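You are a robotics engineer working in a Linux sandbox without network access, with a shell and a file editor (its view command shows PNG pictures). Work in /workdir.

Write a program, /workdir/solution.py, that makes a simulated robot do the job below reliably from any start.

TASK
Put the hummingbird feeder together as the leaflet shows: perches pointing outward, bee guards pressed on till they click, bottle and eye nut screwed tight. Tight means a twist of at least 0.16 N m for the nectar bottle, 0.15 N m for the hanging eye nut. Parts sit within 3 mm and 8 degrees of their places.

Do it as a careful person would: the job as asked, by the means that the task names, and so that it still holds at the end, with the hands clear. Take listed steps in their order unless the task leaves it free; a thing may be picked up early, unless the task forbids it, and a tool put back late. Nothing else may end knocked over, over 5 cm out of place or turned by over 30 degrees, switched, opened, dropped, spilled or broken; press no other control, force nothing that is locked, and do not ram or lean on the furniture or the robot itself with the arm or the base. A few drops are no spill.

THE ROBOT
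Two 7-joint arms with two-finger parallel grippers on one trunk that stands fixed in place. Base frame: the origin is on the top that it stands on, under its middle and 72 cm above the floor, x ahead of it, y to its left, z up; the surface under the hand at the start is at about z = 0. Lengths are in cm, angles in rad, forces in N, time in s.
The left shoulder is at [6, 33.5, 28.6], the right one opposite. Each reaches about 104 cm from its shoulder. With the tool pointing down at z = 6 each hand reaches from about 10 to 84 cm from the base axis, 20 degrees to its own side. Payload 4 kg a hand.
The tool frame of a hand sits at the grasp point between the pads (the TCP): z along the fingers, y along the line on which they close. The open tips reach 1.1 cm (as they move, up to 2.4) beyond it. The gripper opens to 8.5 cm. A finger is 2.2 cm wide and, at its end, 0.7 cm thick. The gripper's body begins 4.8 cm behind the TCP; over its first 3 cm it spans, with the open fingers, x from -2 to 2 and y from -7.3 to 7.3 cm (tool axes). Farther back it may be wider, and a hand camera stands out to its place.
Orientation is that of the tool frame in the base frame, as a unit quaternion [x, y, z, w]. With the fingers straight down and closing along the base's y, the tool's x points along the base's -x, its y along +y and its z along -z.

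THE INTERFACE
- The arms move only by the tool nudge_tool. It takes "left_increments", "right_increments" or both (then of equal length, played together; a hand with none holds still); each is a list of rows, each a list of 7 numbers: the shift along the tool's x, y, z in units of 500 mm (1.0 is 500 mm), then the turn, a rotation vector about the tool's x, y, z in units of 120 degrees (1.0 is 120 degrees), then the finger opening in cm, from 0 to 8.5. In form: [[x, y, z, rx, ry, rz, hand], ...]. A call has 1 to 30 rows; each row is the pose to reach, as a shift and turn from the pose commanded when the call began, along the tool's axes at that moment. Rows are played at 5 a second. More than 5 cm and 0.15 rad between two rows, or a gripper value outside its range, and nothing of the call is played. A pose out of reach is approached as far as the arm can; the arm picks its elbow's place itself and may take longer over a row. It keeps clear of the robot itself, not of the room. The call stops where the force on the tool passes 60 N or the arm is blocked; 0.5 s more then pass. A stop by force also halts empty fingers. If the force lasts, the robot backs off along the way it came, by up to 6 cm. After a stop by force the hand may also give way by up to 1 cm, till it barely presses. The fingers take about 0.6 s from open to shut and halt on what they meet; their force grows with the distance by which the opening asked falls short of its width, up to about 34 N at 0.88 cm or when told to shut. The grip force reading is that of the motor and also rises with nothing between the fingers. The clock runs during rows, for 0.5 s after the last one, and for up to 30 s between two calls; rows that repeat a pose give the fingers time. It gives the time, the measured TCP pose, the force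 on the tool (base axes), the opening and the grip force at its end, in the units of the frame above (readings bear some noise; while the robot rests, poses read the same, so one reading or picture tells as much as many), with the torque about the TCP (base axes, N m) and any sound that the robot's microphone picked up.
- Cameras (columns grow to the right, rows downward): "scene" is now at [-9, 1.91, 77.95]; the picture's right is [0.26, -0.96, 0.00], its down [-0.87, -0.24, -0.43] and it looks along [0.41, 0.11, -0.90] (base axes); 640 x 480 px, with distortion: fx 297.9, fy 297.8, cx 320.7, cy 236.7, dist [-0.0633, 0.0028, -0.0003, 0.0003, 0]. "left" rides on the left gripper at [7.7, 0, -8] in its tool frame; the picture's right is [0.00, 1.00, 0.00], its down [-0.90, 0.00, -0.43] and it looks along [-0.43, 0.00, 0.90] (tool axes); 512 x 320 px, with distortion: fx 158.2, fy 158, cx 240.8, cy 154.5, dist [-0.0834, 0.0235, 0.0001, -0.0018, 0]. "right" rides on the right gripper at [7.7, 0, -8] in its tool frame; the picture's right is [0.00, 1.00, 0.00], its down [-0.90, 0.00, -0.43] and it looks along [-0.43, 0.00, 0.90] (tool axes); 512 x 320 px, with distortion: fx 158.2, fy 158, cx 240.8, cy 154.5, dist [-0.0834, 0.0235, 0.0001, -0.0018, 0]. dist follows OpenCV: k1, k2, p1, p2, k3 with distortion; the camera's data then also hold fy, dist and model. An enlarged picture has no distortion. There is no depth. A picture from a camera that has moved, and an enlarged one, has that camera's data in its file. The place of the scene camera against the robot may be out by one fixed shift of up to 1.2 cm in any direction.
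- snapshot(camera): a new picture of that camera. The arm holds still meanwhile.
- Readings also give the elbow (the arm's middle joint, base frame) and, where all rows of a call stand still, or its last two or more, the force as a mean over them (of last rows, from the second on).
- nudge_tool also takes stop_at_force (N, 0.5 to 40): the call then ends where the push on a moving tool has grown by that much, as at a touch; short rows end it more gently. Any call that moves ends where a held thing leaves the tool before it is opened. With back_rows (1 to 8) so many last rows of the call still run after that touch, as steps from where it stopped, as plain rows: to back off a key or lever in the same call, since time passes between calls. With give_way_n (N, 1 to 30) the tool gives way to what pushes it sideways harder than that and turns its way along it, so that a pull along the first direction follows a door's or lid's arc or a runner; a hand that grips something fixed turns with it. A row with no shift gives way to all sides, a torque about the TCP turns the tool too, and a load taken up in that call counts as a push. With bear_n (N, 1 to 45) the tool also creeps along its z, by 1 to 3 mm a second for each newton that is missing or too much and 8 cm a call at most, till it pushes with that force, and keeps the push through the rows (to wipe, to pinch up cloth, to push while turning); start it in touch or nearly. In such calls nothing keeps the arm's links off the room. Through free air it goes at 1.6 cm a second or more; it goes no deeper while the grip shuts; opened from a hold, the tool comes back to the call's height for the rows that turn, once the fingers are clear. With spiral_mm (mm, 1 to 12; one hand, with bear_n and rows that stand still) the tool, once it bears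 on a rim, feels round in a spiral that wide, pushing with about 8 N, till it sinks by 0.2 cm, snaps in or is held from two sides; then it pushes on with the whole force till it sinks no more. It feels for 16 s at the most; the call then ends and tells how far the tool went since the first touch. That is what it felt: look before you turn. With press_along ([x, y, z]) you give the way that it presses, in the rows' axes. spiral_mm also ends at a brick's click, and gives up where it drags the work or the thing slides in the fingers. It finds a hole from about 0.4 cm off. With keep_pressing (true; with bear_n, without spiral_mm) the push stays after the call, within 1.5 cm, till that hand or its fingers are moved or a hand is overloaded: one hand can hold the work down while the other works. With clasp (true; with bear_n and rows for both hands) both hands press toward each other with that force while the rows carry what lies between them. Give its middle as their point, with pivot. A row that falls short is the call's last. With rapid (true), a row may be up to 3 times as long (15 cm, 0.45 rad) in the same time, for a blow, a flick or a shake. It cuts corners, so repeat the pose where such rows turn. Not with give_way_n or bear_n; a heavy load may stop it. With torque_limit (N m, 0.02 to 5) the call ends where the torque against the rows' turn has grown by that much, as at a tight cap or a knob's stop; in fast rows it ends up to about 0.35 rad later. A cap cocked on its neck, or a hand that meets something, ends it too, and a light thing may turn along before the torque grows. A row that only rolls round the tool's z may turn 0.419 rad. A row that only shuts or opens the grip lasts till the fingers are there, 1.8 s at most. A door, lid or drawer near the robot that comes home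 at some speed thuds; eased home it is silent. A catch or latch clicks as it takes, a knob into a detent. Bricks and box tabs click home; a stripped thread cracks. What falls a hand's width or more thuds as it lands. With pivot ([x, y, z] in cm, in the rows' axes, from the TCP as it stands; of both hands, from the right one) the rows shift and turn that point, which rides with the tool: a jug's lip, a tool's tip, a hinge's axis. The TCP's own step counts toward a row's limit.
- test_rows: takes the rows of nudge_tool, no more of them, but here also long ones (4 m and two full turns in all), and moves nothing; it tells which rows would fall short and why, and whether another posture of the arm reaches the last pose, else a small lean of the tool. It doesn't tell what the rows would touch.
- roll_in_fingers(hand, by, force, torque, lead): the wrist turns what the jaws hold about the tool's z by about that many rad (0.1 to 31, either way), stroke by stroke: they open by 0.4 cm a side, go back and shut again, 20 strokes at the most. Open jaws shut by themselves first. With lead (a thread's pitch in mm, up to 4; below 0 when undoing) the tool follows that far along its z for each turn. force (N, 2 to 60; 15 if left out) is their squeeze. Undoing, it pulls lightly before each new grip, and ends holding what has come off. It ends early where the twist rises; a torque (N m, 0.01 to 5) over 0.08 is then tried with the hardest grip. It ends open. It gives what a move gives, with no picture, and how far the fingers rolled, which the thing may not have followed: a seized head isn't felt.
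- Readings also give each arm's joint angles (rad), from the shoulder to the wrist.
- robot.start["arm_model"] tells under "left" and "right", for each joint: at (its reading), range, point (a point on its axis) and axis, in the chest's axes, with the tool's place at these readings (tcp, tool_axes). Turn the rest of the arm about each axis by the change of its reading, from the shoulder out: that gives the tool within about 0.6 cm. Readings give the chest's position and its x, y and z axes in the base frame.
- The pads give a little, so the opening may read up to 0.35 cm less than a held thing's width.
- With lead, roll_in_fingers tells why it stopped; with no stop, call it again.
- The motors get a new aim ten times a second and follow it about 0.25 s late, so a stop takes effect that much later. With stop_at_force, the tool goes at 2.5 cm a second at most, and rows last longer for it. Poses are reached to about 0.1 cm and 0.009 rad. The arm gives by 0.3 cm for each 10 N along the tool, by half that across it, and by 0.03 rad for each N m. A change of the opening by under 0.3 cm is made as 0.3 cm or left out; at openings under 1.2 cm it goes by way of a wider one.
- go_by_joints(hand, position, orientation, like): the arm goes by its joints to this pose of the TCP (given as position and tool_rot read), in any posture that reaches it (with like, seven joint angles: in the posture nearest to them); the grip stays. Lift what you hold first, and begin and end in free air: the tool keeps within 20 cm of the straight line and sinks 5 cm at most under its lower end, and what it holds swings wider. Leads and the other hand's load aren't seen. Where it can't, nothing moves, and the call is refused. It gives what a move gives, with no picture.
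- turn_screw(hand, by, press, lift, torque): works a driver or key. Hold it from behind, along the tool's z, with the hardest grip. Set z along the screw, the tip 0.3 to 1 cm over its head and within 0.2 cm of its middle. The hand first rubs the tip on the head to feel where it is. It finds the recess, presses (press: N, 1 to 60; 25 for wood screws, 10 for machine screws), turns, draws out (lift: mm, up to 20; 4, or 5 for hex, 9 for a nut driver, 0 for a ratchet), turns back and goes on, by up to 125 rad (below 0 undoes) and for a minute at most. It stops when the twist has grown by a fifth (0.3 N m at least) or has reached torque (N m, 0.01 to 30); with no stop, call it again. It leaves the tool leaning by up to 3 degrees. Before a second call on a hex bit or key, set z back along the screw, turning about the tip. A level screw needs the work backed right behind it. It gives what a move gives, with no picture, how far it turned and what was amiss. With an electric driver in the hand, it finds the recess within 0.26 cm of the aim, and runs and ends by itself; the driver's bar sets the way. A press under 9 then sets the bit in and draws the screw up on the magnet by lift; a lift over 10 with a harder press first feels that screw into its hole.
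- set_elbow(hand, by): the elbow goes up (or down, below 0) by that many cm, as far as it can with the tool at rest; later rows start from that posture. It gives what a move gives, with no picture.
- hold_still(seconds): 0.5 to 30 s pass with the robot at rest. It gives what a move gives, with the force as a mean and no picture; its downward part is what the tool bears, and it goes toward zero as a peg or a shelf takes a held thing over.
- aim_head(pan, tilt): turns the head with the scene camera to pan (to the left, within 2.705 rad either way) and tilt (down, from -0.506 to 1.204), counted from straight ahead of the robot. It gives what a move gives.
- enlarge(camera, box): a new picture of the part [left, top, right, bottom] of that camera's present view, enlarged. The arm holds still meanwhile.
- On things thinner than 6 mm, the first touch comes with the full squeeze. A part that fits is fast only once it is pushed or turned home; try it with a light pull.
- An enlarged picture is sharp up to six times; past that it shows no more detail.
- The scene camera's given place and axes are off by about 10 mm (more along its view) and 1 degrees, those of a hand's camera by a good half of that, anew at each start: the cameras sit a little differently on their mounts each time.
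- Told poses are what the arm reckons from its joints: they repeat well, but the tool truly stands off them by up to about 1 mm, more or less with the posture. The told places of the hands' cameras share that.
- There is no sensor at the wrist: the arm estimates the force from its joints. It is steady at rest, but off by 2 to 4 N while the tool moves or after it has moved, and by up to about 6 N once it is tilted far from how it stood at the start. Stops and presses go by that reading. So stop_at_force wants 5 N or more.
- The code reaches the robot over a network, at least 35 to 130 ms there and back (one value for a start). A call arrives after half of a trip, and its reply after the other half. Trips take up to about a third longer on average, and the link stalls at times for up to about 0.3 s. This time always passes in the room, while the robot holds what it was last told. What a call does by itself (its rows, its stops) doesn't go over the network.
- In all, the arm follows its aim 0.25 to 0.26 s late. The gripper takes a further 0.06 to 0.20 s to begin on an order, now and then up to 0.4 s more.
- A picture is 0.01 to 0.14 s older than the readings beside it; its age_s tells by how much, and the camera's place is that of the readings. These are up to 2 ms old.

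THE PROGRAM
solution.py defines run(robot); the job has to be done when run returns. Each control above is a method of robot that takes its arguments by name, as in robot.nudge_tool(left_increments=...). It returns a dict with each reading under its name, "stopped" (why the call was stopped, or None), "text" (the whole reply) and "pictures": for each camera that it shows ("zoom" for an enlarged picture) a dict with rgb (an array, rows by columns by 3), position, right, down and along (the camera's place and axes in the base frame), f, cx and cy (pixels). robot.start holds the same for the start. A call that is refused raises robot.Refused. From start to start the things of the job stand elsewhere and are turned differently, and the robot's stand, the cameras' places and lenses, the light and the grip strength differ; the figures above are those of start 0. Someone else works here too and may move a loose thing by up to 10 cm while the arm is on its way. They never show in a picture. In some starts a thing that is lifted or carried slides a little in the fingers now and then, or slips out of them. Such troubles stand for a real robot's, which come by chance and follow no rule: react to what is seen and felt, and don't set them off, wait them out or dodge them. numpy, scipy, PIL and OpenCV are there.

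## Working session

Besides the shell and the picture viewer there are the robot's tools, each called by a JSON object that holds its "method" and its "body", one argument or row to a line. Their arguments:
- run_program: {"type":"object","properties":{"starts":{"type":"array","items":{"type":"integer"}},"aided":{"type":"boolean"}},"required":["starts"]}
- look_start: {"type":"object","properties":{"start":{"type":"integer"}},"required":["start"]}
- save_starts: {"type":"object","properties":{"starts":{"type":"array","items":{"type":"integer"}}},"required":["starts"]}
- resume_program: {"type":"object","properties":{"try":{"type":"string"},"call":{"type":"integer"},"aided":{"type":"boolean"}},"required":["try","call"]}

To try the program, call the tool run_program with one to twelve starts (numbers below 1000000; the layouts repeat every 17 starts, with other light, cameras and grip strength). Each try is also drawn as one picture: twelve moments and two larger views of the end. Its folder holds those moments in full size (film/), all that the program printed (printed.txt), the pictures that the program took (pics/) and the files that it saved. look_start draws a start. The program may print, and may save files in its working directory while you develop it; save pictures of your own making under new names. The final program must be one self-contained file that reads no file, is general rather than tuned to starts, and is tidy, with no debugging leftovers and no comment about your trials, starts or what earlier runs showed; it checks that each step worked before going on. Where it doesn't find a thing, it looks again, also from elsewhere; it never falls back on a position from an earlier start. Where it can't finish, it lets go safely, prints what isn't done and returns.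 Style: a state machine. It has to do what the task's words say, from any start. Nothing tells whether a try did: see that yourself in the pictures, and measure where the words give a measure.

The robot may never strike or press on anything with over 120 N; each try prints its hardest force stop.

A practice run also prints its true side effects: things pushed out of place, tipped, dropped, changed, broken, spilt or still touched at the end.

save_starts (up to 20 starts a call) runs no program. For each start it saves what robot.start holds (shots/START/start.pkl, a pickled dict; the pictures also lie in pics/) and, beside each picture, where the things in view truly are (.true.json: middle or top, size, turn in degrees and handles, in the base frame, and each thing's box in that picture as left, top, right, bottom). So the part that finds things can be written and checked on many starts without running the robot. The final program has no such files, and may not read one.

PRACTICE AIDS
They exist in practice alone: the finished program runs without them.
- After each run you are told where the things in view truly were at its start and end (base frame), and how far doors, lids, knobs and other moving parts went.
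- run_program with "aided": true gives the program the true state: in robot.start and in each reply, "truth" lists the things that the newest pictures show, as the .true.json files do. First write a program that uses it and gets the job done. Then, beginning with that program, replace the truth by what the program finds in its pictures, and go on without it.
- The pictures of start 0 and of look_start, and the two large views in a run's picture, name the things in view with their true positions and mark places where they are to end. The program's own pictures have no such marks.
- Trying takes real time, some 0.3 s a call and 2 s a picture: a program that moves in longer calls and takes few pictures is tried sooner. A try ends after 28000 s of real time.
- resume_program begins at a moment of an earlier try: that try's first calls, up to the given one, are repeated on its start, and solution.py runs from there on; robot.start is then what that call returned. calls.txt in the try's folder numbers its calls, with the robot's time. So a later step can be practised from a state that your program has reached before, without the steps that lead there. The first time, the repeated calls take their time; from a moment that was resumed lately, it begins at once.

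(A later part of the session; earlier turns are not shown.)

```bash
cd /workdir && cat src/d_kin.py src/e_vision.py
```

```text
# ---------------------------------------------------------------- kinematics

class Chain:
    """Forward and inverse kinematics of one arm, for many postures at once."""

    def __init__(self, model, chest):
        self.point = carry(chest, model["point"])
        self.axis = unit(np.array(model["axis"]) @ chest[:3, :3].T)
        axes = Rotation.from_matrix(np.array(model["tool_axes"]).T).as_matrix()
        self.tool = chest @ frame(axes, model["tcp"])
        self.tool, self.point, self.axis = self.forward(-np.array(model["at"]))
        self.low, self.high = np.array(model["range"]).T
        self.high[3] -= 0.07
        self.shoulder = self.point[1]
        self.upper, self.fore = np.diff(self.point[[1, 3, 5], 2])
        self.hand = self.tool[2, 3] - self.point[5, 2]
        self.sense = np.sign(self.axis.sum(axis=1))

    def forward(self, q):
        """Tool pose, joint points and joint axes."""
        q = np.asarray(q, float)
        rot = np.broadcast_to(np.eye(3), q.shape[:-1] + (3, 3))
        pos = np.zeros(q.shape[:-1] + (3,))
        points, axes = [], []
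        for k in range(7):
            skew = cross(np.eye(3), self.axis[k])
            value = q[..., k, None, None]
            points.append(rot @ self.point[k] + pos)
            axes.append(rot @ self.axis[k])
            rot = rot @ (np.eye(3) + np.sin(value) * skew + (1 - np.cos(value)) * (skew @ skew))
            pos = points[-1] - rot @ self.point[k]
        tool = np.zeros(q.shape[:-1] + (4, 4))
        tool[..., :3, :3] = rot @ self.tool[:3, :3]
        tool[..., :3, 3] = rot @ self.tool[:3, 3] + pos
        tool[..., 3, 3] = 1
        return tool, np.stack(points, -2), np.stack(axes, -2)

    def settle(self, q, target, rounds=3):
        """Least-motion steps toward the target, as the arm takes them; also the miss."""
        for last in [False] * rounds + [True]:
            tool, points, axes = self.forward(q)
            twist = 0.5 * sum(cross(tool[..., :3, k], target[..., :3, k]) for k in range(3))
            error = np.concatenate([(target[..., :3, 3] - tool[..., :3, 3]) / 100, twist], -1)
            if last:
                return q, 100 * norm(error[..., :3]) + 20 * norm(twist)
            jac = np.concatenate([cross(axes, tool[..., None, :3, 3] - points) / 100, axes], -1)
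            square = np.swapaxes(jac, -1, -2) @ jac + 1e-5 * np.eye(6)
            q = q + np.clip((jac @ np.linalg.solve(square, error[..., None]))[..., 0], -0.4, 0.4)

    def slack(self, q):
        """How far the nearest joint is from its end."""
        return np.minimum(q - self.low, self.high - q).min(axis=-1)

    def within_reach(self, wrists):
        distance = norm(wrists - self.shoulder)
        return (distance > 25) & (distance < self.upper + self.fore - 0.15)

    def postures(self, targets, swivels=(0.0, 0.45, -0.45, 0.9, -0.9)):
        """Elbow-up postures that reach the targets: the target's index and the joint angles."""
        targets = np.asarray(targets)
        wrist = (targets[:, :3, 3] - self.hand * targets[:, :3, 2] - self.shoulder)[:, None]
        cosine = (norm(wrist) ** 2 - self.upper ** 2 - self.fore ** 2) / (2 * self.upper * self.fore)
        q = np.zeros((len(targets), len(swivels), 7))
        q[..., 2] = swivels
        q[..., 3] = np.arccos(np.clip(cosine, -1, 0.995))
        out = self.fore * np.sin(q[..., 3])
        ahead, aside = out * np.cos(q[..., 2]), out * np.sin(q[..., 2])
        up = self.upper + self.fore * np.cos(q[..., 3])
        rise = np.clip(wrist[..., 2] / np.hypot(ahead, up), -1, 1)
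        q[..., 1] = np.arccos(rise) - np.arctan2(ahead, up)
        reach = ahead * np.cos(q[..., 1]) + up * np.sin(q[..., 1])
        q[..., 0] = wrap(np.arctan2(wrist[..., 1], wrist[..., 0]) - np.arctan2(aside, reach))
        index = np.repeat(np.arange(len(targets)), len(swivels))
        near = cosine[index, 0] < 1.02
        q, index = q.reshape(-1, 7)[near], index[near]
        if not len(q):
            return index, q
        bare = self.forward(q * self.sense)[0][:, :3, :3] @ self.tool[:3, :3].T
        rest = np.swapaxes(bare, 1, 2) @ targets[index, :3, :3] @ self.tool[:3, :3].T
        q[:, 4] = np.arctan2(rest[:, 1, 2], rest[:, 0, 2])
        q[:, 5] = np.arccos(np.clip(rest[:, 2, 2], -1, 1))
        q[:, 6] = np.arctan2(rest[:, 2, 1], -rest[:, 2, 0])
        flipped = wrap(q * [1, 1, 1, 1, 1, -1, 1] + [0, 0, 0, 0, PI, 0, PI])
        q, index = np.vstack([q, flipped]) * self.sense, np.tile(index, 2)
        natural = (self.slack(q) > -0.05) & (np.abs(q[:, 4]) < 2.3)
        q, index = q[natural], index[natural]
        q, miss = self.settle(q, targets[index], 4)
        good = (miss < 0.05) & (self.slack(q) > 0.04)
        return index[good], q[good]

    def follow(self, q, poses):
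        """The postures that the arm passes along a list of poses, and whether it manages."""
        path, good = [], True
        for pose in poses:
            after, miss = self.settle(q, pose)
            good = good & (miss < 0.1) & (self.slack(after) > 0.03)
            good = good & (np.abs(after - q).max(axis=-1) < 0.45)
            q = after
            path.append(q)
        return np.array(path), good



# ---------------------------------------------------------------- the robot's body, as balls (x, y, z, radius)

OPEN = 8.5


def tip_reach(opening):
    """How far the finger tips stand beyond the tool point."""
    return np.sqrt(5.715 ** 2 - (opening / 2 - 0.55) ** 2) - 3.27


def beads(start, end, radius, count):
    return [(*point, radius) for point in np.linspace(start, end, count)]


def finger_balls(opening):
    """Both fingers' last 4 cm, in the tool frame."""
    y, z = opening / 2, tip_reach(opening)
    one = [ball for back in (0.36, 0.9, 1.45) for ball in beads((-0.77, y + 0.36, z - back), (0.77, y + 0.36, z - back), 0.41, 4)]
    one += [(x, y + 0.65, z - back, 0.72) for x in (-0.55, 0.55) for back in (2.2, 3.0)]
    return np.vstack([one, np.multiply(one, (1, -1, 1, 1))])


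@functools.lru_cache(None)
def hand_balls(opening):
    """The hand with its fingers and cameras, in the tool frame."""
    y, z, shut = opening / 2, tip_reach(opening), 1 - opening / OPEN
    knuckle, elbow = np.array([0, y + 2.4, z - 5.2]), np.array([0, 6.2 - 0.7 * shut, -8.7 + 2.3 * shut])
    one = [(x, y + 1.0, z - 4.2, 1.1) for x in (-0.95, 0.95)] + beads(knuckle, elbow, 1.45, 3)
    one += [(x, y / 2 + 1.1, z / 2 - 6.1, 1.4) for x in (-0.95, 0.95)] + [(0, 1.6, -8.9, 3.3)]
    one += [(-4.0, 1.0, -10.8, 2.2), (-4.0, 1.0, -13.8, 2.2), (5.9, 3.2, -15.8, 2.5)]
    middle = [(0, 0, -11.6, 4.6), (0, 0, -15.5, 4.6), (5.9, 0, -15.8, 2.5), (5.3, 0, -10.8, 1.6), (8.4, 0, -9.6, 2.5)]
    return np.vstack([finger_balls(opening), one, np.multiply(one, (1, -1, 1, 1)), middle])


@functools.lru_cache(None)
def hand_screens(opening):
    """Solids that stand for the hand where its own camera sees it, in the tool frame."""
    y, z = opening / 2, tip_reach(opening)
    sideways = frame(np.column_stack([Y, Z, X]))
    links = [([(y + 0.75, z - 0.9), (y + 0.3, z - 0.9), (y + 0.3, z - 4.6), (y + 1.45, z - 4.6), (y + 1.4, z - 2.0)], 1.15),
             ([(y + 1.4, z - 3.5), (y, z - 3.8), (0.6 * y, -8), (7.4, -8), (y + 3.2, z - 4.7)], 1.2),
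             ([(y + 1.4, z - 3.9), (y, z - 3.9), (0.6, -7.8), (2.1, -7.8)], 2.0)]
    meshes = [block((-1.13, 1.13), (y - 0.03, y + 0.75), (z - 3.8, z + 0.03))]
    meshes += [placed(sideways, prism(outline, -half, half)) for outline, half in links]
    meshes += [placed(turn(Z * PI), mesh) for mesh in meshes] + [block((-3.2, 3.2), (-2.5, 2.5), (-8, -6.2))]
    return [Solid(mesh, spacing=20) for mesh in meshes]


def moved_balls(poses, balls):
    centres = carry(poses, balls[:, :3])
    return np.concatenate([centres, np.broadcast_to(balls[:, 3:], (*centres.shape[:-1], 1))], -1)


def link_balls(points):
    """The upper arm, the forearm and the wrist, from the joint points."""
    shoulder, elbow, wrist, flange = (points[..., k, None, :] for k in (1, 3, 5, 6))
    links = [(shoulder, elbow, np.linspace(0.2, 1, 7), 6.6), (elbow, wrist, np.linspace(0.2, 1, 6), 5.4),
             (wrist, flange, np.array([0.5, 1.0]), 4.6)]
    return np.concatenate([np.concatenate([start + (end - start) * shares[:, None],
                                           np.full((*points.shape[:-2], len(shares), 1), radius)], -1)
                           for start, end, shares, radius in links], -2)


def column_balls(chain):
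    """An arm's fixed foot and its shoulder."""
    x, y, z = chain.shoulder
    return np.array(beads((x, y, 0), (x, y, 18), 4.85, 10) + beads((x - 3.5, y, 1), (x - 3.5, y, 7), 3.0, 3)
                    + [(x, y, z - 5, 5.8), (x, y, z + 1, 6.4)])


MAST = np.array([(0, 0, 0.5, 5.3), (0, 0, 3.5, 5.3), (0, 0, 7, 4.8), (-8, 0, 10, 4.0), (-12, 0, 78, 9.0)]
                + beads((-5, 0, 10.5), (4.8, 0, 10.5), 3.4, 5) + beads((0, 0, 12), (-16.5, 0, 76), 2.6, 24))

# ---------------------------------------------------------------- pictures and model fitting

# How far a fit may take a thing from its expected pose: along x, y and z, and about them.
FREE = (3.0, 3.0, 3.0, 1.0, 1.0, 1.0)
LOOSE = (1.0, 1.0, 0.3, 0.3, 0.3, 1.0)
SNUG = (0.3, 0.3, 0.04, 0.03, 0.03, 0.2)
HELD = (0.06, 0.2, 0.08, 0.03, 0.1, 0.03)
FLAT = (1.0, 1.0, 0.02, 0.002, 0.002, 1.0)
SLIDING = (0.2, 0.2, 0.02, 0.001, 0.001, 0.003)


class Thing:
    """A thing of some kind at a pose that is known to within `doubt` cm."""

    def __init__(self, kind, pose, doubt=0.1):
        self.kind, self.solid, self.pose, self.doubt = kind, kind.solid, pose, doubt
        self.score, self.seen, self.failures = 0.0, 0.0, 0
        self.expect(FLAT)

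    def expect(self, spread, axes=np.eye(3)):
        """Ties the next fit to the present pose, with a spread along and about the given axes."""
        rot = np.kron(np.eye(2), axes)
        self.belief, self.firmness = self.pose, rot @ np.diag(1 / np.square(spread)) @ rot.T
        return self

    @property
    def middle(self):
        return carry(self.pose, self.solid.middle)

    @property
    def cloud(self):
        return carry(self.pose, self.solid.cloud)

    def distance(self, points, limit):
        """How far the points are from its surface; beyond their limit, only a lower bound."""
        local = carry(inverse(self.pose), points)
        distance = norm(local - np.clip(local, self.solid.low, self.solid.high))
        near, most = distance < limit, np.max(limit)
        distance[near] = np.minimum(self.kind.tree.query(local[near], distance_upper_bound=most)[0], most)
        return distance


def displace(things, motion):
    for thing in things:
        thing.pose = motion @ thing.pose


class Eye:
    """A camera, with the correction from its told pose to its true one."""

    def __init__(self, offset=0.7, twist=0.012):
        self.fix = np.eye(4)
        self.spread = np.repeat([offset, twist], 3)
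        self.firmness = np.diag(1 / self.spread ** 2)


def told_pose(picture):
    axes = np.column_stack([picture[key] for key in ("right", "down", "along")])
    return frame(Rotation.from_matrix(axes).as_matrix(), picture["position"])


def ramp(value, start, end):
    return np.clip((value - start) / (end - start), 0, 1)


def hues(rgb):
    """Redness, yellowness and lightness, all on a logarithmic scale."""
    red, green, blue = np.moveaxis(np.log(rgb + 8), -1, 0)
    return red - green, green - blue, (red + green + blue) / 3


class View:
    """An enlarged picture, which has no distortion, and the parts of the robot that hide things in it."""

    def __init__(self, picture, eye, screens=(), balls=None):
        self.eye, self.told, self.screens = eye, told_pose(picture), list(screens)
        self.focal, self.centre = picture["f"], np.array([picture["cx"], picture["cy"]])
        self.rgb = cv2.GaussianBlur(np.asarray(picture["rgb"], np.float32), (0, 0), 0.8)
        self.size, self.made, self.focus = np.array(self.rgb.shape[1::-1]), {}, (np.zeros(3), np.inf)
        red, yellow, light = hues(self.rgb[::4, ::4])
        grey = (np.abs(red) < 0.2) & (np.abs(yellow - 0.08) < 0.25) & (light > 3.9)
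        self.cast = (np.median(red[grey]), np.median(yellow[grey])) if grey.sum() > 300 else (0.0, 0.1)
        self.depth = np.full(self.rgb.shape[:2], np.inf, np.float32)
        if balls is not None:
            local = self.local(balls[:, :3])
            for k in np.argsort(-local[:, 2]):
                if local[k, 2] > balls[k, 3] + 1:
                    ring = cross(unit(local[k]), [(np.cos(a), np.sin(a), 0) for a in np.arange(12) * PI / 6])
                    corners = np.clip(self.pixels(local[k] + unit(ring) * balls[k, 3]), -9999, 9999)
                    cv2.fillConvexPoly(self.depth, corners.astype(np.int32), float(local[k, 2]))

    def around(self, point, radius, fineness=np.inf):
        """The part of the picture about a point, with at most `fineness` pixels per cm."""
        scale, middle = self.scale(point), self.project(point)
        low = np.clip(middle - 1.3 * radius * scale, 0, self.size - 24).astype(int)
        high = np.clip(middle + 1.3 * radius * scale, low + 24, self.size).astype(int)
        ratio = min(1.0, max(fineness / scale, 16 / (high - low).min()))
        part, window = copy.copy(self), np.s_[low[1]:high[1], low[0]:high[0]]
        part.rgb = cv2.resize(self.rgb[window], None, fx=ratio, fy=ratio, interpolation=cv2.INTER_AREA)
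        part.size, part.made = np.array(part.rgb.shape[1::-1]), {}
        part.depth = cv2.resize(self.depth[window], tuple(part.size), interpolation=cv2.INTER_NEAREST)
        part.focal, part.centre = self.focal * ratio, (self.centre - low + 0.5) * ratio - 0.5
        return part

    def focused(self, point, radius):
        """The same view, in which only the edges within a radius of a point count."""
        part = self.around(point, radius + 1, 45)
        part.focus = point, radius
        return part

    @property
    def pose(self):
        return self.told @ self.eye.fix

    def local(self, points):
        return carry(inverse(self.pose), points)

    def pixels(self, local):
        return local[..., :2] / np.maximum(local[..., 2:], 1e-3) * self.focal + self.centre

    def project(self, points):
        return self.pixels(self.local(points))

    def scale(self, point):
        """Pixels per cm at a point."""
        return self.focal / max(self.local(point)[2], 1.0)

    def rays(self, pixels):
        flat = (np.asarray(pixels, float) - self.centre) / self.focal
        return np.concatenate([flat, np.ones_like(flat[..., :1])], -1) @ self.pose[:3, :3].T

    def on_level(self, pixels, height):
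        rays, origin = self.rays(pixels), self.pose[:3, 3]
        return origin + rays * (height - origin[2]) / np.minimum(rays[..., 2:], -1e-3)

    def shows(self, pixels, margin=2):
        return ((pixels > margin) & (pixels < self.size - 1 - margin)).all(axis=-1)

    def open_to(self, points):
        """Which points lie in the picture, with no arm in front of them."""
        local = self.local(points)
        pixels = self.pixels(local)
        cells = np.clip(pixels, 0, self.size - 1).astype(int)
        return (self.shows(pixels, 3) & (local[..., 2] > 2) & (norm(points - self.focus[0]) < self.focus[1])
                & (local[..., 2] < self.depth[cells[..., 1], cells[..., 0]]))

    def slopes(self, shrink=1):
        """The relative slopes of three tones along the columns and the rows of the shrunk picture."""
        if shrink not in self.made:
            tone = self.rgb @ np.float32([[0.3, 0.5, 0.2], [0.9, -0.9, 0.0], [0.3, 0.3, -0.6]]).T
            if shrink > 1:
                tone = cv2.GaussianBlur(tone, (0, 0), 0.45 * shrink)[::shrink, ::shrink]
            light = cv2.GaussianBlur(tone[..., 0], (0, 0), max(8 / shrink, 3))[..., None] + 20
            self.made[shrink] = [cv2.Sobel(tone, cv2.CV_32F, dx, 1 - dx, scale=1 / 8) / light for dx in (1, 0)]
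        return self.made[shrink]

    def field(self, shrink):
        """Edge directions (as doubled angles) times their distinctness, in the shrunk picture."""
        if ("field", shrink) not in self.made:
            gx, gy = self.slopes(shrink)
            doubled = np.dstack([(gx * gx - gy * gy).sum(axis=2), (2 * gx * gy).sum(axis=2)])
            self.made["field", shrink] = doubled / (norm(doubled)[..., None] + np.float32(0.035 ** 2))
        return self.made["field", shrink]

    def stain(self, colour):
        """How surely each pixel has a colour."""
        if colour not in self.made:
            red, yellow, light = hues(self.rgb)
            red, yellow = red - self.cast[0], yellow - self.cast[1]
            scale = self.scale(self.on_level(self.size / 2, 0))
            if colour == "red":
                stain = ramp(red, 0.07, 0.18) * ramp(yellow - 0.2 * red, 0.15, 0.05)
            elif colour == "green":
                stain = ramp(red, -0.1, -0.3) * ramp(yellow, 0.0, 0.12)
            elif colour == "gold":
                stain = ramp(yellow - red, 0.15, 0.4) * ramp(yellow, 0.35, 0.55) * ramp(red, -0.12, -0.02)
                pad = np.ones((int(np.clip(0.9 * scale, 3, 60)),) * 2, np.uint8)
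                pale = cv2.dilate(stain, pad) * ramp(yellow - red, 0.08, 0.2) * ramp(red, -0.12, -0.02) * ramp(light, 4.7, 4.9)
                glare = cv2.morphologyEx(stain, cv2.MORPH_CLOSE, pad) * ramp(light, 5.3, 5.4)
                stain = np.max([stain, pale, glare], axis=0)
            elif colour == "wood":
                stain = ramp(yellow, 0.1, 0.2) * ramp(red, 0.0, 0.06) * ramp(yellow - 0.3 * red, 0.0, 0.1)
            else:
                size = int(np.clip(2.4 * scale, 5, 250))
                lift = cv2.morphologyEx(light, cv2.MORPH_TOPHAT, np.ones((size, size), np.uint8))
                stain = ramp(lift, 0.1, 0.22) * ramp(np.hypot(red, yellow), 0.3, 0.2)
            self.made[colour] = (stain * ramp(light, 2.7, 3.0)).astype(np.float32)
        return self.made[colour]

    def silhouette(self, solids, rim=0):
        """The pixels that the (solid, pose) pairs cover, widened by `rim` pixels."""
        mask = np.zeros(self.size[::-1], np.uint8)
        for solid, pose in solids:
            local = self.local(carry(pose, solid.points))
            faces = solid.faces[solid.facing(carry(inverse(pose), self.pose[:3, 3]))]
            corners = np.clip(self.pixels(local), -2e4, 2e4)[faces[(local[faces, 2] > 0.5).all(axis=1)]]
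            near = ((corners.max(axis=1) > 0) & (corners.min(axis=1) < self.size)).all(axis=1)
            for triangle in np.rint(corners[near] * 16).astype(np.int32):
                cv2.fillConvexPoly(mask, triangle, 1, shift=4)
        return cv2.dilate(mask, np.ones((2 * int(rim) + 1,) * 2, np.uint8)) > 0


def sample(image, pixels):
    """The image's values at pixels given as an (n, m, 2) array."""
    return cv2.remap(image, pixels.astype(np.float32), None, cv2.INTER_LINEAR, borderMode=cv2.BORDER_REPLICATE)


def shapes(things):
    return [(thing.solid, thing.pose) for thing in things]


def hidden(view, local, solids, slack=0.04):
    """Which points, given in the camera's frame, lie behind any of the (solid, pose) pairs."""
    result = np.zeros(len(local), bool)
    for solid, pose in solids:
        pose = inverse(view.pose) @ pose
        middle = carry(pose, solid.middle)
        near = np.flatnonzero(~result & (norm(cross(unit(local), middle)) < solid.radius))
        if not len(near):
            continue
        corners = carry(pose, solid.points)[solid.faces[solid.facing(inverse(pose)[:3, 3])]]
        spans = cross(np.roll(corners, -1, axis=1), np.roll(corners, -2, axis=1))
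        volume = np.sum(spans[:, 0] * corners[:, 0], axis=1)
        spans = (spans[np.abs(volume) > 1e-7] / volume[np.abs(volume) > 1e-7, None, None]).astype(np.float32)
        points = (local[near] * (1 - slack / norm(local[near]))[:, None]).astype(np.float32).T
        a, b, c = (spans[:, k] @ points for k in range(3))
        result[near] = ((np.minimum(np.minimum(a, b), c) >= 0) & (a + b + c > 1)).any(axis=0)
    return result


class Outline:
    """Points along the edges of a thing that show in a view."""

    def __init__(self, view, thing, others=(), most=500):
        self.view, self.thing, solid, inner = view, thing, thing.solid, thing.kind.inner
        eye = carry(inverse(thing.pose), view.pose[:3, 3])
        front = solid.facing(eye)[solid.sides]
        turning = front[:, 0] != front[:, 1]
        chosen = np.flatnonzero(turning | (solid.sharp & front.any(axis=1) & (inner > 0)))
        start, end = solid.points[solid.edges[chosen]].transpose(1, 0, 2)
        lengths = norm(cross(end - start, unit(start - eye)))
        total = np.cumsum(lengths)
        step = max(2.5 / view.scale(thing.middle), min(total[-1], 80 * view.focus[1]) / (2 * most))
        marks = np.arange(step / 2, total[-1], step)
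        which = np.searchsorted(total, marks)
        self.tangents = (end - start)[which]
        self.points = end[which] - self.tangents * ((total[which] - marks) / lengths[which])[:, None]
        local, _, normals = self.locate()
        keep = ~hidden(view, local, [(solid, thing.pose)])
        whole = keep.sum()
        keep &= view.open_to(carry(thing.pose, self.points))
        keep[keep] = ~hidden(view, local[keep], [*shapes(others), *view.screens])
        self.share = keep.sum() / max(whole, 1)
        local, normals = local[keep], np.pad(normals[keep], ((0, 0), (0, 1)))
        aside = normals * 2 * local[:, 2:] / view.focal
        self.rim = np.zeros(len(local))
        for sign in (1, -1):
            self.rim += sign * ~hidden(view, 50 * (local + sign * aside), [(solid, thing.pose)])
        self.points, self.tangents = self.points[keep], self.tangents[keep]
        self.weight = np.where(self.rim != 0, 1.0, inner)

    def locate(self):
        """The points in the camera's frame and in the picture, and the edges' normals there."""
        pose = inverse(self.view.pose) @ self.thing.pose
        local = carry(pose, self.points)
        normals = unit(cross(local, self.tangents @ pose[:3, :3].T)[:, :2])
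        return local, self.view.pixels(local), normals

    def seek(self, reach):
        """For each point the offset along its normal to the likeliest edge, and how distinct that is."""
        _, pixels, normals = self.locate()
        span = int(np.ceil(2 * reach)) + 1
        steps = np.arange(-span, span + 1)
        probe = pixels[:, None] + steps[:, None] * normals[:, None]
        gx, gy = (sample(slope, probe) for slope in self.view.slopes())
        nx, ny = normals[:, 0, None, None], normals[:, 1, None, None]
        across = norm(gx * nx + gy * ny)
        strength = np.maximum(across - 1.2 * norm(gx * ny - gy * nx), 0)[:, 1:-1]
        before, here, after = across[:, :-2], across[:, 1:-1], across[:, 2:]
        peak = (here >= before) & (here > after)
        merit = peak * strength / (strength + 0.04) * np.exp(-0.5 * (steps[1:-1] / reach) ** 2)
        best = np.arange(len(pixels)), merit.argmax(axis=1)
        bend = np.minimum(before - 2 * here + after, -1e-6)[best]
        offset = steps[1:-1][best[1]] + np.clip(0.5 * (before - after)[best] / bend, -0.5, 0.5)
        distinct = (peak * strength)[best] ** 2
        self.marks = pixels + offset[:, None] * normals
        self.trust = distinct / (distinct + 0.012 ** 2)
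        return offset

    def match(self):
        """The weighted share of the points that have an edge on them."""
        if not self.weight.sum():
            return 0.0
        tolerance = max(1.1, 0.035 * self.view.scale(self.thing.middle))
        close = np.exp(-0.5 * (self.seek(tolerance) / tolerance) ** 2)
        return float(np.average(self.trust * close, weights=self.weight))

    def best_shift(self, reach):
        """Slides the outline by up to `reach` pixels: the best agreement and its shift."""
        if self.weight.sum() < 5:
            return 0.0, np.zeros(2)
        _, pixels, normals = self.locate()
        shrink = int(np.clip(np.ptp(pixels, axis=0).max() / 70, 1, 4))
        span = int(np.ceil(reach / shrink))
        field = np.pad(self.view.field(shrink), ((span, span + 1), (span, span + 1), (0, 0)))
        cells = np.rint(pixels / shrink).astype(int)
        low, high = cells.min(axis=0), cells.max(axis=0) + 1
        stamp = np.zeros((*(high - low)[::-1], 2), np.float32)
        doubled = np.column_stack([normals[:, 0] ** 2 - normals[:, 1] ** 2, 2 * normals[:, 0] * normals[:, 1]])
        np.add.at(stamp, tuple((cells - low).T[::-1]), doubled * self.weight[:, None] / self.weight.sum())
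        agreement = cv2.matchTemplate(field[low[1]:high[1] + 2 * span, low[0]:high[0] + 2 * span], stamp, cv2.TM_CCORR)
        _, top, _, where = cv2.minMaxLoc(agreement)
        return top, (np.array(where) - span) * float(shrink)


def slide(view, thing, reach, others=(), level=True):
    """Moves a thing by up to `reach` cm to where its edges agree best with the picture."""
    middle = thing.middle
    agreement, moved = Outline(view, thing, others, 350).best_shift(reach * view.scale(middle))
    pixel = view.project(middle) + moved
    across = view.pose[:3, 3] + view.rays(pixel) * view.local(middle)[2]
    thing.pose = shift((view.on_level(pixel, middle[2]) if level else across) - middle) @ thing.pose
    return agreement


def fit(things, views, reaches=(5, 3, 1.5, 1.2), others=(), eyes=(), riders=()):
    """Fits the things' poses, and the given cameras' corrections, to the edges in the views.

    Riders move as one with the first thing; others only hide edges.
    """
    slots = {id(item): slice(6 * k, 6 * k + 6) for k, item in enumerate([*things, *eyes])}
    for reach in reaches:
        outlines = [Outline(view, thing, [other for other in (*others, *things, *riders) if other is not thing])
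                    for view in views for thing in (*things, *riders)]
        outlines = [outline for outline in outlines if outline.weight.sum() > 5]
        for step in range(4):
            square, pull = np.zeros((6 * len(slots),) * 2), np.zeros(6 * len(slots))
            for item in (*things, *eyes):
                if item in eyes:
                    error = np.r_[item.fix[:3, 3], rotvec(item.fix[:3, :3])]
                else:
                    error = np.r_[item.middle - carry(item.belief, item.solid.middle),
                                  rotvec(item.pose[:3, :3] @ item.belief[:3, :3].T)]
                square[slots[id(item)], slots[id(item)]] = item.firmness
                pull[slots[id(item)]] = -item.firmness @ error
            for outline in outlines:
                view, thing = outline.view, things[0] if outline.thing in riders else outline.thing
                if step % 2 == 0:
                    outline.seek(reach)
                local, pixels, normals = outline.locate()
                miss = np.sum((outline.marks - pixels) * normals, axis=1)
                weight = outline.weight * outline.trust / (1 + (miss / (0.7 * reach)) ** 2) ** 2
                weight *= min(1.0, 80 / outline.weight.sum()) / 0.6 ** 2
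                slope = np.column_stack([normals, -np.sum(normals * local[:, :2], axis=1) / local[:, 2]])
                slope *= view.focal / local[:, 2:]
                world = slope @ view.pose[:3, :3].T
                lever = carry(outline.thing.pose, outline.points) - thing.middle
                jac = np.zeros((len(miss), len(pull)))
                jac[:, slots[id(thing)]] = np.hstack([world, cross(lever, world)])
                if view.eye in eyes:
                    jac[:, slots[id(view.eye)]] = -np.hstack([slope, cross(local, slope)])
                square += jac.T @ (jac * weight[:, None])
                pull += jac.T @ (miss * weight)
            change = np.linalg.solve(square, pull).reshape(-1, 2, 3)
            for thing, (move, twist) in zip(things, change):
                displace([thing, *riders] if thing is things[0] else [thing], shift(move) @ turn_about(twist, thing.middle))
            for eye, (move, twist) in zip(eyes, change[len(things):]):
                eye.fix = eye.fix @ shift(move) @ turn(twist)
    for thing in (*things, *riders):
        own = [outline for outline in outlines if outline.thing is thing]
        thing.seen = max((outline.share for outline in own), default=0.0)
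        thing.score = min((outline.match() for outline in own if outline.share > 0.4 * thing.seen), default=0.0)


def align_eye(eye, views, poses, solid):
    """Sets a camera's correction so that a solid's poses, found view by view, become one on the table."""
    marks = solid.middle + solid.radius * np.array([X, -X, Y, -Y]) * 0.7
    local = [view.local(carry(pose, marks)) for view, pose in zip(views, poses)]

    def unpack(values):
        return shift(values[:3]) @ turn(values[3:6]), shift(*values[6:8], 0) @ turn(Z * values[8])

    def misses(values):
        fix, pose = unpack(values)
        errors = [carry(view.told @ fix, seen) - carry(pose, marks) for view, seen in zip(views, local)]
        return np.r_[np.ravel(errors) / 0.1, values[:6] / eye.spread]

    guess = np.r_[np.zeros(6), poses[0][:2, 3], heading(poses[0])]
    eye.fix, pose = unpack(least_squares(misses, guess, loss="soft_l1", f_scale=2.0).x)
    return pose


def aim_eye(view, pixels, points):
    """Sets a view's camera correction so that known points appear at their pixels."""
    def misses(values):
        view.eye.fix = shift(values[:3]) @ turn(values[3:])
        return np.r_[np.ravel(view.project(points) - pixels) / 1.5, values / view.eye.spread]

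    misses(least_squares(misses, np.zeros(6), loss="cauchy", f_scale=3.0, x_scale=view.eye.spread).x)
```

```bash
cd /workdir && cat src/f_finding.py
```

```text
# ---------------------------------------------------------------- finding things

GOOD, SURE = 0.45, 0.62


def stitch(tiles, size=(1920, 1440)):
    """One picture made of enlarged parts of the same view, the middle one in the middle of the list."""
    def lens(picture):
        return np.array([[picture["f"], 0, picture["cx"]], [0, picture["f"], picture["cy"]], [0, 0, 1]])

    whole = dict(tiles[len(tiles) // 2], cx=size[0] / 2, cy=size[1] / 2, rgb=np.zeros((*size[::-1], 3), np.uint8))
    for tile in tiles:
        mapping = lens(whole) @ told_pose(whole)[:3, :3].T @ told_pose(tile)[:3, :3] @ np.linalg.inv(lens(tile))
        part = cv2.warpPerspective(np.ascontiguousarray(tile["rgb"]), mapping, size, borderMode=cv2.BORDER_REPLICATE)
        filled = cv2.warpPerspective(np.ones(tile["rgb"].shape[:2], np.uint8), mapping, size) > 0
        shared = filled & whole["rgb"].any(axis=2)
        gain = np.median((whole["rgb"][shared] + 1.0) / (part[shared] + 1.0)) if shared.sum() > 500 else 1.0
        whole["rgb"][filled] = np.clip(part[filled] * gain, 1, 255)
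    return whole


def polygon(corners, step):
    """Points along a closed line, and its directions there."""
    corners = np.asarray(corners, float)
    sides = np.roll(corners, -1, axis=0) - corners
    counts = np.ceil(norm(sides) / step).astype(int)
    points = [corner + np.outer((np.arange(n) + 0.5) / n, side) for corner, side, n in zip(corners, sides, counts)]
    return np.vstack(points), np.repeat(unit(sides), counts, axis=0)


def circle(radius, height, count=40):
    return [(radius * np.cos(a), radius * np.sin(a), height) for a in np.arange(count) * 2 * PI / count]


def grid(middle, reach, step):
    """Points on the table about a middle."""
    steps = np.arange(-reach, reach + step / 2, step)
    return np.array([(middle[0] + x, middle[1] + y, 0.0) for x in steps for y in steps])


def vote(view, line, spots, yaws, shrink, apart=5.0, count=4):
    """The poses on the table at which a line of edges agrees best with the picture."""
    field = np.pad(view.field(shrink) * np.isinf(view.depth[::shrink, ::shrink, None]), ((1, 1), (1, 1), (0, 0)))
    scores = np.zeros((len(yaws), len(spots)))
    offsets = (spots @ view.pose[:3, :3]).astype(np.float32)
    for row, yaw in zip(scores, yaws):
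        points = view.local(carry(turn(Z * yaw), line[0])).astype(np.float32)
        for point, way in zip(points, carry(turn(Z * yaw), line[1]) @ view.pose[:3, :3]):
            local = offsets + point
            cells = np.clip(view.pixels(local) / shrink + 1.5, 0, np.array(field.shape[1::-1]) - 1).astype(int)
            nx, ny = local[:, 1] * way[2] - local[:, 2] * way[1], local[:, 2] * way[0] - local[:, 0] * way[2]
            fx, fy = field[cells[:, 1], cells[:, 0]].T
            row += (fx * (nx * nx - ny * ny) + fy * 2 * nx * ny) / (nx * nx + ny * ny + 1e-9)
    poses = []
    while len(poses) < count and scores.max() > 0:
        yaw, spot = np.unravel_index(scores.argmax(), scores.shape)
        poses.append(shift(spots[spot]) @ turn(Z * yaws[yaw]))
        scores[:, norm(spots - spots[spot]) < apart] = 0
    return poses


def reaches_for(view, thing, doubt):
    """Search widths in pixels for a fit that starts up to `doubt` cm off."""
    scale = view.scale(thing.middle)
    return np.geomspace(max(doubt * scale, 2.0), max(0.03 * scale, 1.2), 4 if doubt * scale > 4 else 3)


def best_spin(view, thing, others, reach=0.4):
    """Turns a thing about its own z axis, and slides it, to where its edges agree best."""
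    start, tried = thing.pose, []
    count = int(np.clip(thing.kind.period * thing.solid.radius / 0.35, 5, 16))
    for spin in wrap(np.arange(count) * thing.kind.period / count, thing.kind.period):
        thing.pose = start @ turn(Z * spin)
        tried.append((slide(view, thing, reach, others), thing.pose))
    thing.pose = max(tried, key=lambda pair: pair[0])[1]


def find_table(view):
    corners = np.array([(-1, -1, 0), (1, -1, 0), (1, 1, 0), (-1, 1, 0)]) * np.r_[TABLE_SIZE / 2, 0]
    spots = grid((25, 0), 60, 2.5)
    spots = spots[(norm(spots) < 62) & (spots[:, 0] > -10)]
    coarse = view.around(view.on_level(view.size / 2, 0), 999, 3)
    tones = np.dstack(hues(coarse.rgb))

    def tones_at(points):
        return sample(tones, coarse.project(points[coarse.open_to(points)])[None])[0]

    grey = np.median(tones_at(grid((25, 0), 20, 2)), axis=0)
    tables = [Thing(TABLE, pose, 3.0) for pose in vote(view, polygon(corners, 7), spots, np.arange(0, PI, 2 * DEG), 12, count=6)]
    for table in tables:
        fit([table.expect((3, 3, 0.02, 0.001, 0.001, 0.1))], [coarse], (6, 4, 3))
        border = tones_at(np.vstack([carry(table.pose, polygon(corners - inset * np.sign(corners), 2)[0]) for inset in (3, 6)]))
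        table.score *= table.seen * np.mean((np.abs(border - grey) < (0.07, 0.07, 0.6)).all(axis=1)) ** 3
    return max(tables, key=lambda table: table.score, default=None)


def on_table(table, points, margin=0.0):
    return (np.abs(carry(inverse(table.pose), points)[..., :2]) < TABLE_SIZE / 2 - margin).all(axis=-1)


def find_leaflet(view, table):
    sheet = carry(SHEET, [(0, -21.2, 0), (0, 21.2, 0), (0, 21.2, 30.3), (0, -21.2, 30.3)])
    spots = grid(table.middle, 76, 1.5)
    spots = spots[on_table(table, spots, 8)]
    coarse = view.around(table.middle, 999, 4)
    found = []
    for back in heading(table.pose) + np.array([PI / 2, -PI / 2]):
        for pose in vote(view, polygon(sheet, 4), spots, back + np.arange(-45, 46, 3) * DEG, 9, count=3):
            found.append(Thing(LEAFLET, pose, 3.0))
            fit([found[-1].expect((3, 3, 0.02, 0.001, 0.001, 0.2))], [coarse], (6, 4, 2))
    printed = np.maximum(coarse.stain("red"), coarse.stain("green"))
    found = [thing for thing in found if printed[coarse.silhouette(shapes([thing]))].sum() > 100]
    return max(found, key=lambda thing: thing.score * thing.seen, default=None)


def find_basin(view, spots, others=(), riders=()):
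    """The basin, standing at one of the spots on the table; riders are (kind, pose in its frame) pairs."""
    rim = polygon(circle(7.2, 2.35) if riders else circle(6.82, 2.0), 2)
    scale = view.scale(spots.mean(axis=0))
    found = []
    for pose in vote(view, rim, spots, [0.0], int(np.clip(0.5 * scale, 2, 14))):
        basin = Thing(BASIN, pose)
        near = view.around(basin.middle, 12, 14)
        best_spin(near, basin, [*others, *(Thing(kind, pose @ seat) for kind, seat in riders if not seat[:2, 3].any())], 0.8)
        tops = [Thing(kind, basin.pose @ seat) for kind, seat in riders[:1]]
        fit([basin.expect(FLAT)], [near], reaches_for(near, basin, 0.3), others, riders=tops)
        basin.score = np.mean([thing.score * min(2 * thing.seen, 1) for thing in (basin, *tops)])
        found.append(basin)
    return max(found, key=lambda thing: thing.score, default=None)


def sight_basin(view, basin):
    """The bare basin's pose as one view alone shows it, not far from where it was."""
    found, trials = find_basin(view, grid(basin.middle, 6, 0.4)), []
    if not found:
        raise Trouble("the basin is no longer where it was")
    for depth in (0, -1, 1):
        trials.append(Thing(BASIN, shift(depth * unit(found.middle - view.pose[:3, 3])) @ found.pose))
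        fit([trials[-1].expect(FREE)], [view], (5, 3, 2, 1.2))
        if trials[-1].score > 0.7:
            break
    return BASIN.twin_near(max(trials, key=lambda trial: trial.score).pose, basin.pose)


def calibrate_eye(eye, views, poses, basin):
    """Fits a camera's correction and the basin's pose to views and what each shows; tells whether they agree."""
    for attempt in range(4):
        basin.pose = align_eye(eye, views, [sight_basin(view, basin) for view in views] if attempt else poses, BASIN.solid)
        fit([basin.expect(FLAT)], views, (4, 2, 1.2), eyes=[eye])
        if basin.score > 0.68:
            break
    return basin.score > 0.55


def unexplained(view, colour, things):
    """The stain of a colour that none of the things accounts for, and the pixels that tell nothing."""
    def painted(kinds):
        return view.silhouette([(solid, thing.pose) for thing in things if thing.kind in kinds
                                for paint, solid in thing.kind.paints if paint == colour], rim)

    rim = 1 + 0.2 * view.scale(view.on_level(view.size / 2, 0))
    robot = np.isfinite(view.depth) | view.silhouette(view.screens, rim)
    taken = painted((*BY_SIZE, LEAFLET))
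    if colour == "white":
        covered = view.silhouette(shapes(thing for thing in things if thing.kind is COVER))
        taken |= robot | (painted([BASIN]) & ~covered)
    tall = [thing for thing in things if thing.kind not in (COVER, RACK, STAND, BASIN)]
    return view.stain(colour) * ~taken, taken | robot | view.silhouette(shapes(tall))


def level_at(view, spot, others):
    """The height of the flat top that a view shows where it shows a spot."""
    levels = [(thing, thing.pose[2, 3] + DECKS[thing.kind]) for thing in others if thing.kind in DECKS]
    return max((level for thing, level in levels
                if thing.distance(view.on_level(view.project([spot]), level), 1.0)[0] < 0.3), default=0.0)


def shadows(view, kind, spot, reach, others):
    """Poses about a spot whose silhouettes cover most of the unexplained stain, the likeliest first."""
    size = kind.solid.radius
    near = view.around(spot, size + reach + 1, min(14 / size, 0.8 / kind.spacing))
    stain, blank = (cv2.resize(np.float32(image), tuple(near.size), interpolation=cv2.INTER_AREA)
                    for image in unexplained(view.around(spot, size + reach + 1, 16), kind.colour, others))
    worth = np.where(blank > 0.5, 1.2 * stain - 0.2, 2 * stain - 1 + 0.4 * (kind is MOAT))
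    half, span = int(1.25 * size * near.scale(spot)) + 2, int(reach * near.scale(spot)) + 1
    corner = np.rint(near.project(spot)).astype(int) - half - span
    cells = np.stack(np.meshgrid(*[np.arange(2 * (half + span) + 1)] * 2), -1) + corner
    worth = cv2.remap(worth, np.float32(cells), None, cv2.INTER_NEAREST, borderValue=-0.1)
    windows = np.lib.stride_tricks.sliding_window_view(worth, (2 * half + 1,) * 2).reshape((2 * span + 1) ** 2, -1)
    attitudes = shift(Z * level_at(view, spot, others) * (size < 4)) @ kind.attitudes
    middles, poses = carry(attitudes, [kind.solid.middle])[:, 0], attitudes.copy()
    poses[:, :3, 3] += near.on_level(near.project(spot), middles[:, 2:]) - middles
    lens = np.column_stack([near.focal * np.eye(3, 2), np.r_[near.centre - near.project(spot) + half + 0.5, 1]])
    cameras = np.float32(lens @ (inverse(near.pose) @ poses)[:, :3])
    cloud = np.float32(np.vstack([kind.solid.cloud.T, np.ones(len(kind.solid.cloud))]))
    stamps = np.zeros((len(poses), (2 * half + 1) ** 2), np.float32)
    for batch in np.array_split(np.arange(len(poses)), len(poses) // 100 + 1):
        rays = cameras[batch] @ cloud
        marks = np.clip(rays[:, :2] / np.maximum(rays[:, 2:], 1), 0, 2 * half).astype(np.int32)
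        stamps[batch[:, None], marks[:, 1] * (2 * half + 1) + marks[:, 0]] = 1
    scores = stamps @ windows.T
    moves = np.column_stack(np.divmod(scores.argmax(axis=1), 2 * span + 1)[::-1]) - span
    places, scores = near.on_level(corner + half + span + moves, middles[:, 2:]), scores.max(axis=1)
    likely = scores > np.maximum(0.6 * scores.max(), 0.1 * stamps.sum(axis=1))
    return [(shift(places[k] - middles[k]) @ attitudes[k], kind.ranks[k]) for k in np.argsort(-scores) if likely[k]]


def filled(view, thing, others):
    """How well a thing's silhouette and the stain of its colour agree."""
    near = view.around(thing.middle, thing.solid.radius + 1, 16)
    stain, blank = unexplained(near, thing.kind.colour, others)
    inside = near.silhouette([(thing.solid, thing.pose)])
    about = cv2.dilate(np.uint8(inside), np.ones((2 * int(0.5 * near.scale(thing.middle)) + 1,) * 2, np.uint8)) > 0
    telling = inside & (~blank | (stain > 0.5))
    return stain[telling].sum() / (max(telling.sum(), 0.6 * inside.sum()) + 0.5 * stain[about & ~inside].sum() + 4)


def rate(view, thing, others):
    """How well a fitted thing explains a view, from 0 to 1."""
    colour = filled(view, thing, others) if view.open_to(thing.middle) else 0.0
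    return thing.score * min(1.0, colour / 0.7) * min(1.0, thing.seen / 0.4)


def neighbours(things, point, reach):
    return [thing for thing in things if norm(thing.middle - point) < reach + thing.solid.radius]


def varied(hints, kind, count):
    """The likeliest of the hints that differ from each other, beginning with the ways of lying at rest."""
    long_axis = X if kind.period > PI else Z
    firsts = [hint for rank in (USUAL, RESTING) for hint in [hint for hint in hints if hint[1] == rank][:1]]
    chosen = []
    for pose, rank in firsts + hints[:300]:
        if len(chosen) < count and all(
                angle(pose[2, :3], other[2, :3]) + angle(pose[:3, :3] @ long_axis, other[:3, :3] @ long_axis) > 0.6
                for other, _ in chosen):
            chosen.append((pose, rank))
    return chosen


def readings(view, kind, spot, reach, others, guesses=(), tries=4):
    """Things of a kind, in different attitudes, that might explain a view about a spot; their scores tell how well."""
    size = kind.solid.radius
    others = neighbours(others, spot, size + reach + 8)
    hints = varied(shadows(view, kind, spot, reach, others), kind, tries)
    view = view.around(spot, size + reach + 1.5, 24 if size < 4 else 12)
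    for pose, rank in hints[:1] + [(guess, LEANING) for guess in guesses] + hints[1:]:
        thing = Thing(kind, pose)
        if size < 4 and view.scale(spot) < 14:
            thing.score = filled(view, thing, others) - (0.07, 0.18, 0.24)[rank]
        else:
            if 0 < kind.period < PI / 2:
                best_spin(view, thing, others, 0.3 + 0.04 * size)
            fit([thing.expect(FLAT if rank != LEANING and size > 4 else LOOSE)], [view],
                reaches_for(view, thing, 0.2 + 0.03 * size), others)
            thing = settled(view, thing, others)
            thing.score *= plausibility(thing)
        yield thing


def plausibility(thing):
    """Round parts are seldom found other than in their usual rest."""
    unusual = thing.kind.period < PI and abs(thing.pose[2, 2] - thing.kind.rests[0][2, 2]) > 0.15
    return 0.92 if unusual else 1.0


def recognise(view, kind, spot, reach, others, guesses=(), tries=4):
    """The thing of a kind that best explains a view about a spot."""
    found = []
    for thing in readings(view, kind, spot, reach, others, guesses, tries):
        found.append(thing)
        if thing.score > 0.65 and kind.period < PI:
            break
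    return max(found, key=lambda thing: thing.score, default=None)


def cross_check(own, other, thing, others):
    """Refits a thing that was found in its own view to agree with another; its score tells how well it does."""
    toward = own.pose[:3, 3] - thing.middle
    poses = [shift(toward * lift / toward[2]) @ thing.pose for lift in sorted(np.arange(-1.5, 3.6, 0.3), key=abs)]
    thing.pose = max(poses, key=lambda pose: filled(other, Thing(thing.kind, pose), others))
    views = [view.around(thing.middle, thing.solid.radius + 1, 24) for view in (own, other)]
    fit([thing.expect(LOOSE)], views, (8, 5, 3, 3), others)
    ratings = []
    for view in views:
        alone = Thing(thing.kind, thing.pose)
        fit([alone.expect((0.15, 0.15, 0.05, 0.02, 0.02, 0.03))], [view], (3, 2, 1.2), others)
        ratings.append(rate(view, alone, others))
    thing.score = np.mean(ratings) * plausibility(thing)
    return thing


def best_of_both(first, second, found, others):
    """The reading of a found thing that best explains two views of it."""
    checked = []
    for own, other, reach in ((first, second, 0.5), (second, first, 2.0)):
        things = list(readings(own, found.kind, found.middle, reach, others, [found.pose] * (own is first), 5))
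        checked += [cross_check(own, other, thing, others) for thing in sorted(things, key=lambda thing: -thing.score)[:3]]
    return max(checked, key=lambda thing: thing.score)


def lies_flat(thing):
    """Whether a thing rests on the bare table."""
    pose, tip = thing.kind.at_rest(thing.pose)
    return tip < 0.12 and norm(pose[:3, 3] - thing.pose[:3, 3]) < 0.25


def settled(view, thing, others):
    """The thing with its rating as score, laid flat on the table if that fits about as well."""
    thing.score = 0.9 * rate(view, thing, others)
    pose, tip = thing.kind.at_rest(thing.pose)
    if tip < 0.35:
        flat, eye = Thing(thing.kind, pose), view.pose[:3, 3]
        flat.pose = shift(eye + (thing.middle - eye) * (flat.middle - eye)[2] / (thing.middle - eye)[2] - flat.middle) @ pose
        give = 0.003 if abs(pose[2, 2]) > 0.99 else 0.04
        fit([flat.expect((1, 1, 0.08, give, give, 1))], [view], reaches_for(view, flat, 0.12)[-2:], others)
        flat.score = rate(view, flat, others)
        if flat.score > thing.score:
            return flat
    return thing


def discover(view, kind, things, table):
    """New things of a kind in a view, and the spots of stain that stay unexplained."""
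    middle = view.on_level(view.size / 2, 0)
    small = view.around(middle, 999, 2.5)
    stain = unexplained(view.around(middle, 999, 8), kind.colour, things)[0]
    ground = small.on_level(np.stack(np.meshgrid(*map(np.arange, small.size)), -1), 0.8)
    stain = cv2.resize(stain, tuple(small.size), interpolation=cv2.INTER_AREA) * on_table(table, ground, 1.0)
    size = kind.solid.radius
    found, odd = [], []
    for _ in range(2 * kind.count + 2):
        density = cv2.GaussianBlur(stain, (0, 0), min(0.5 * size, 2.0) * small.scale(middle))
        row, column = np.unravel_index(density.argmax(), density.shape)
        if density[row, column] < (0.09 if kind in (PERCH, NUT) else 0.16):
            break
        spot = ground[row, column]
        thing = recognise(view, kind, spot, 0.8 * size + 0.3, [*things, *found], tries=3)
        if thing is not None and thing.score > GOOD and not clashes(thing, [*things, *found]):
            found.append(thing)
            stain[small.silhouette(shapes([thing]), 1) | (norm(ground - spot) < 0.4)] = 0
        else:
            odd.append(spot)
            stain[norm(ground - spot) < max(size, 2.0)] = 0
    return found, odd


def clashes(thing, others):
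    """Whether much of a thing would lie in the same place as another."""
    return any(np.mean(other.distance(thing.cloud[::7], 0.3) < 0.2) > 0.45 for other in neighbours(others, thing.middle, 0))
```

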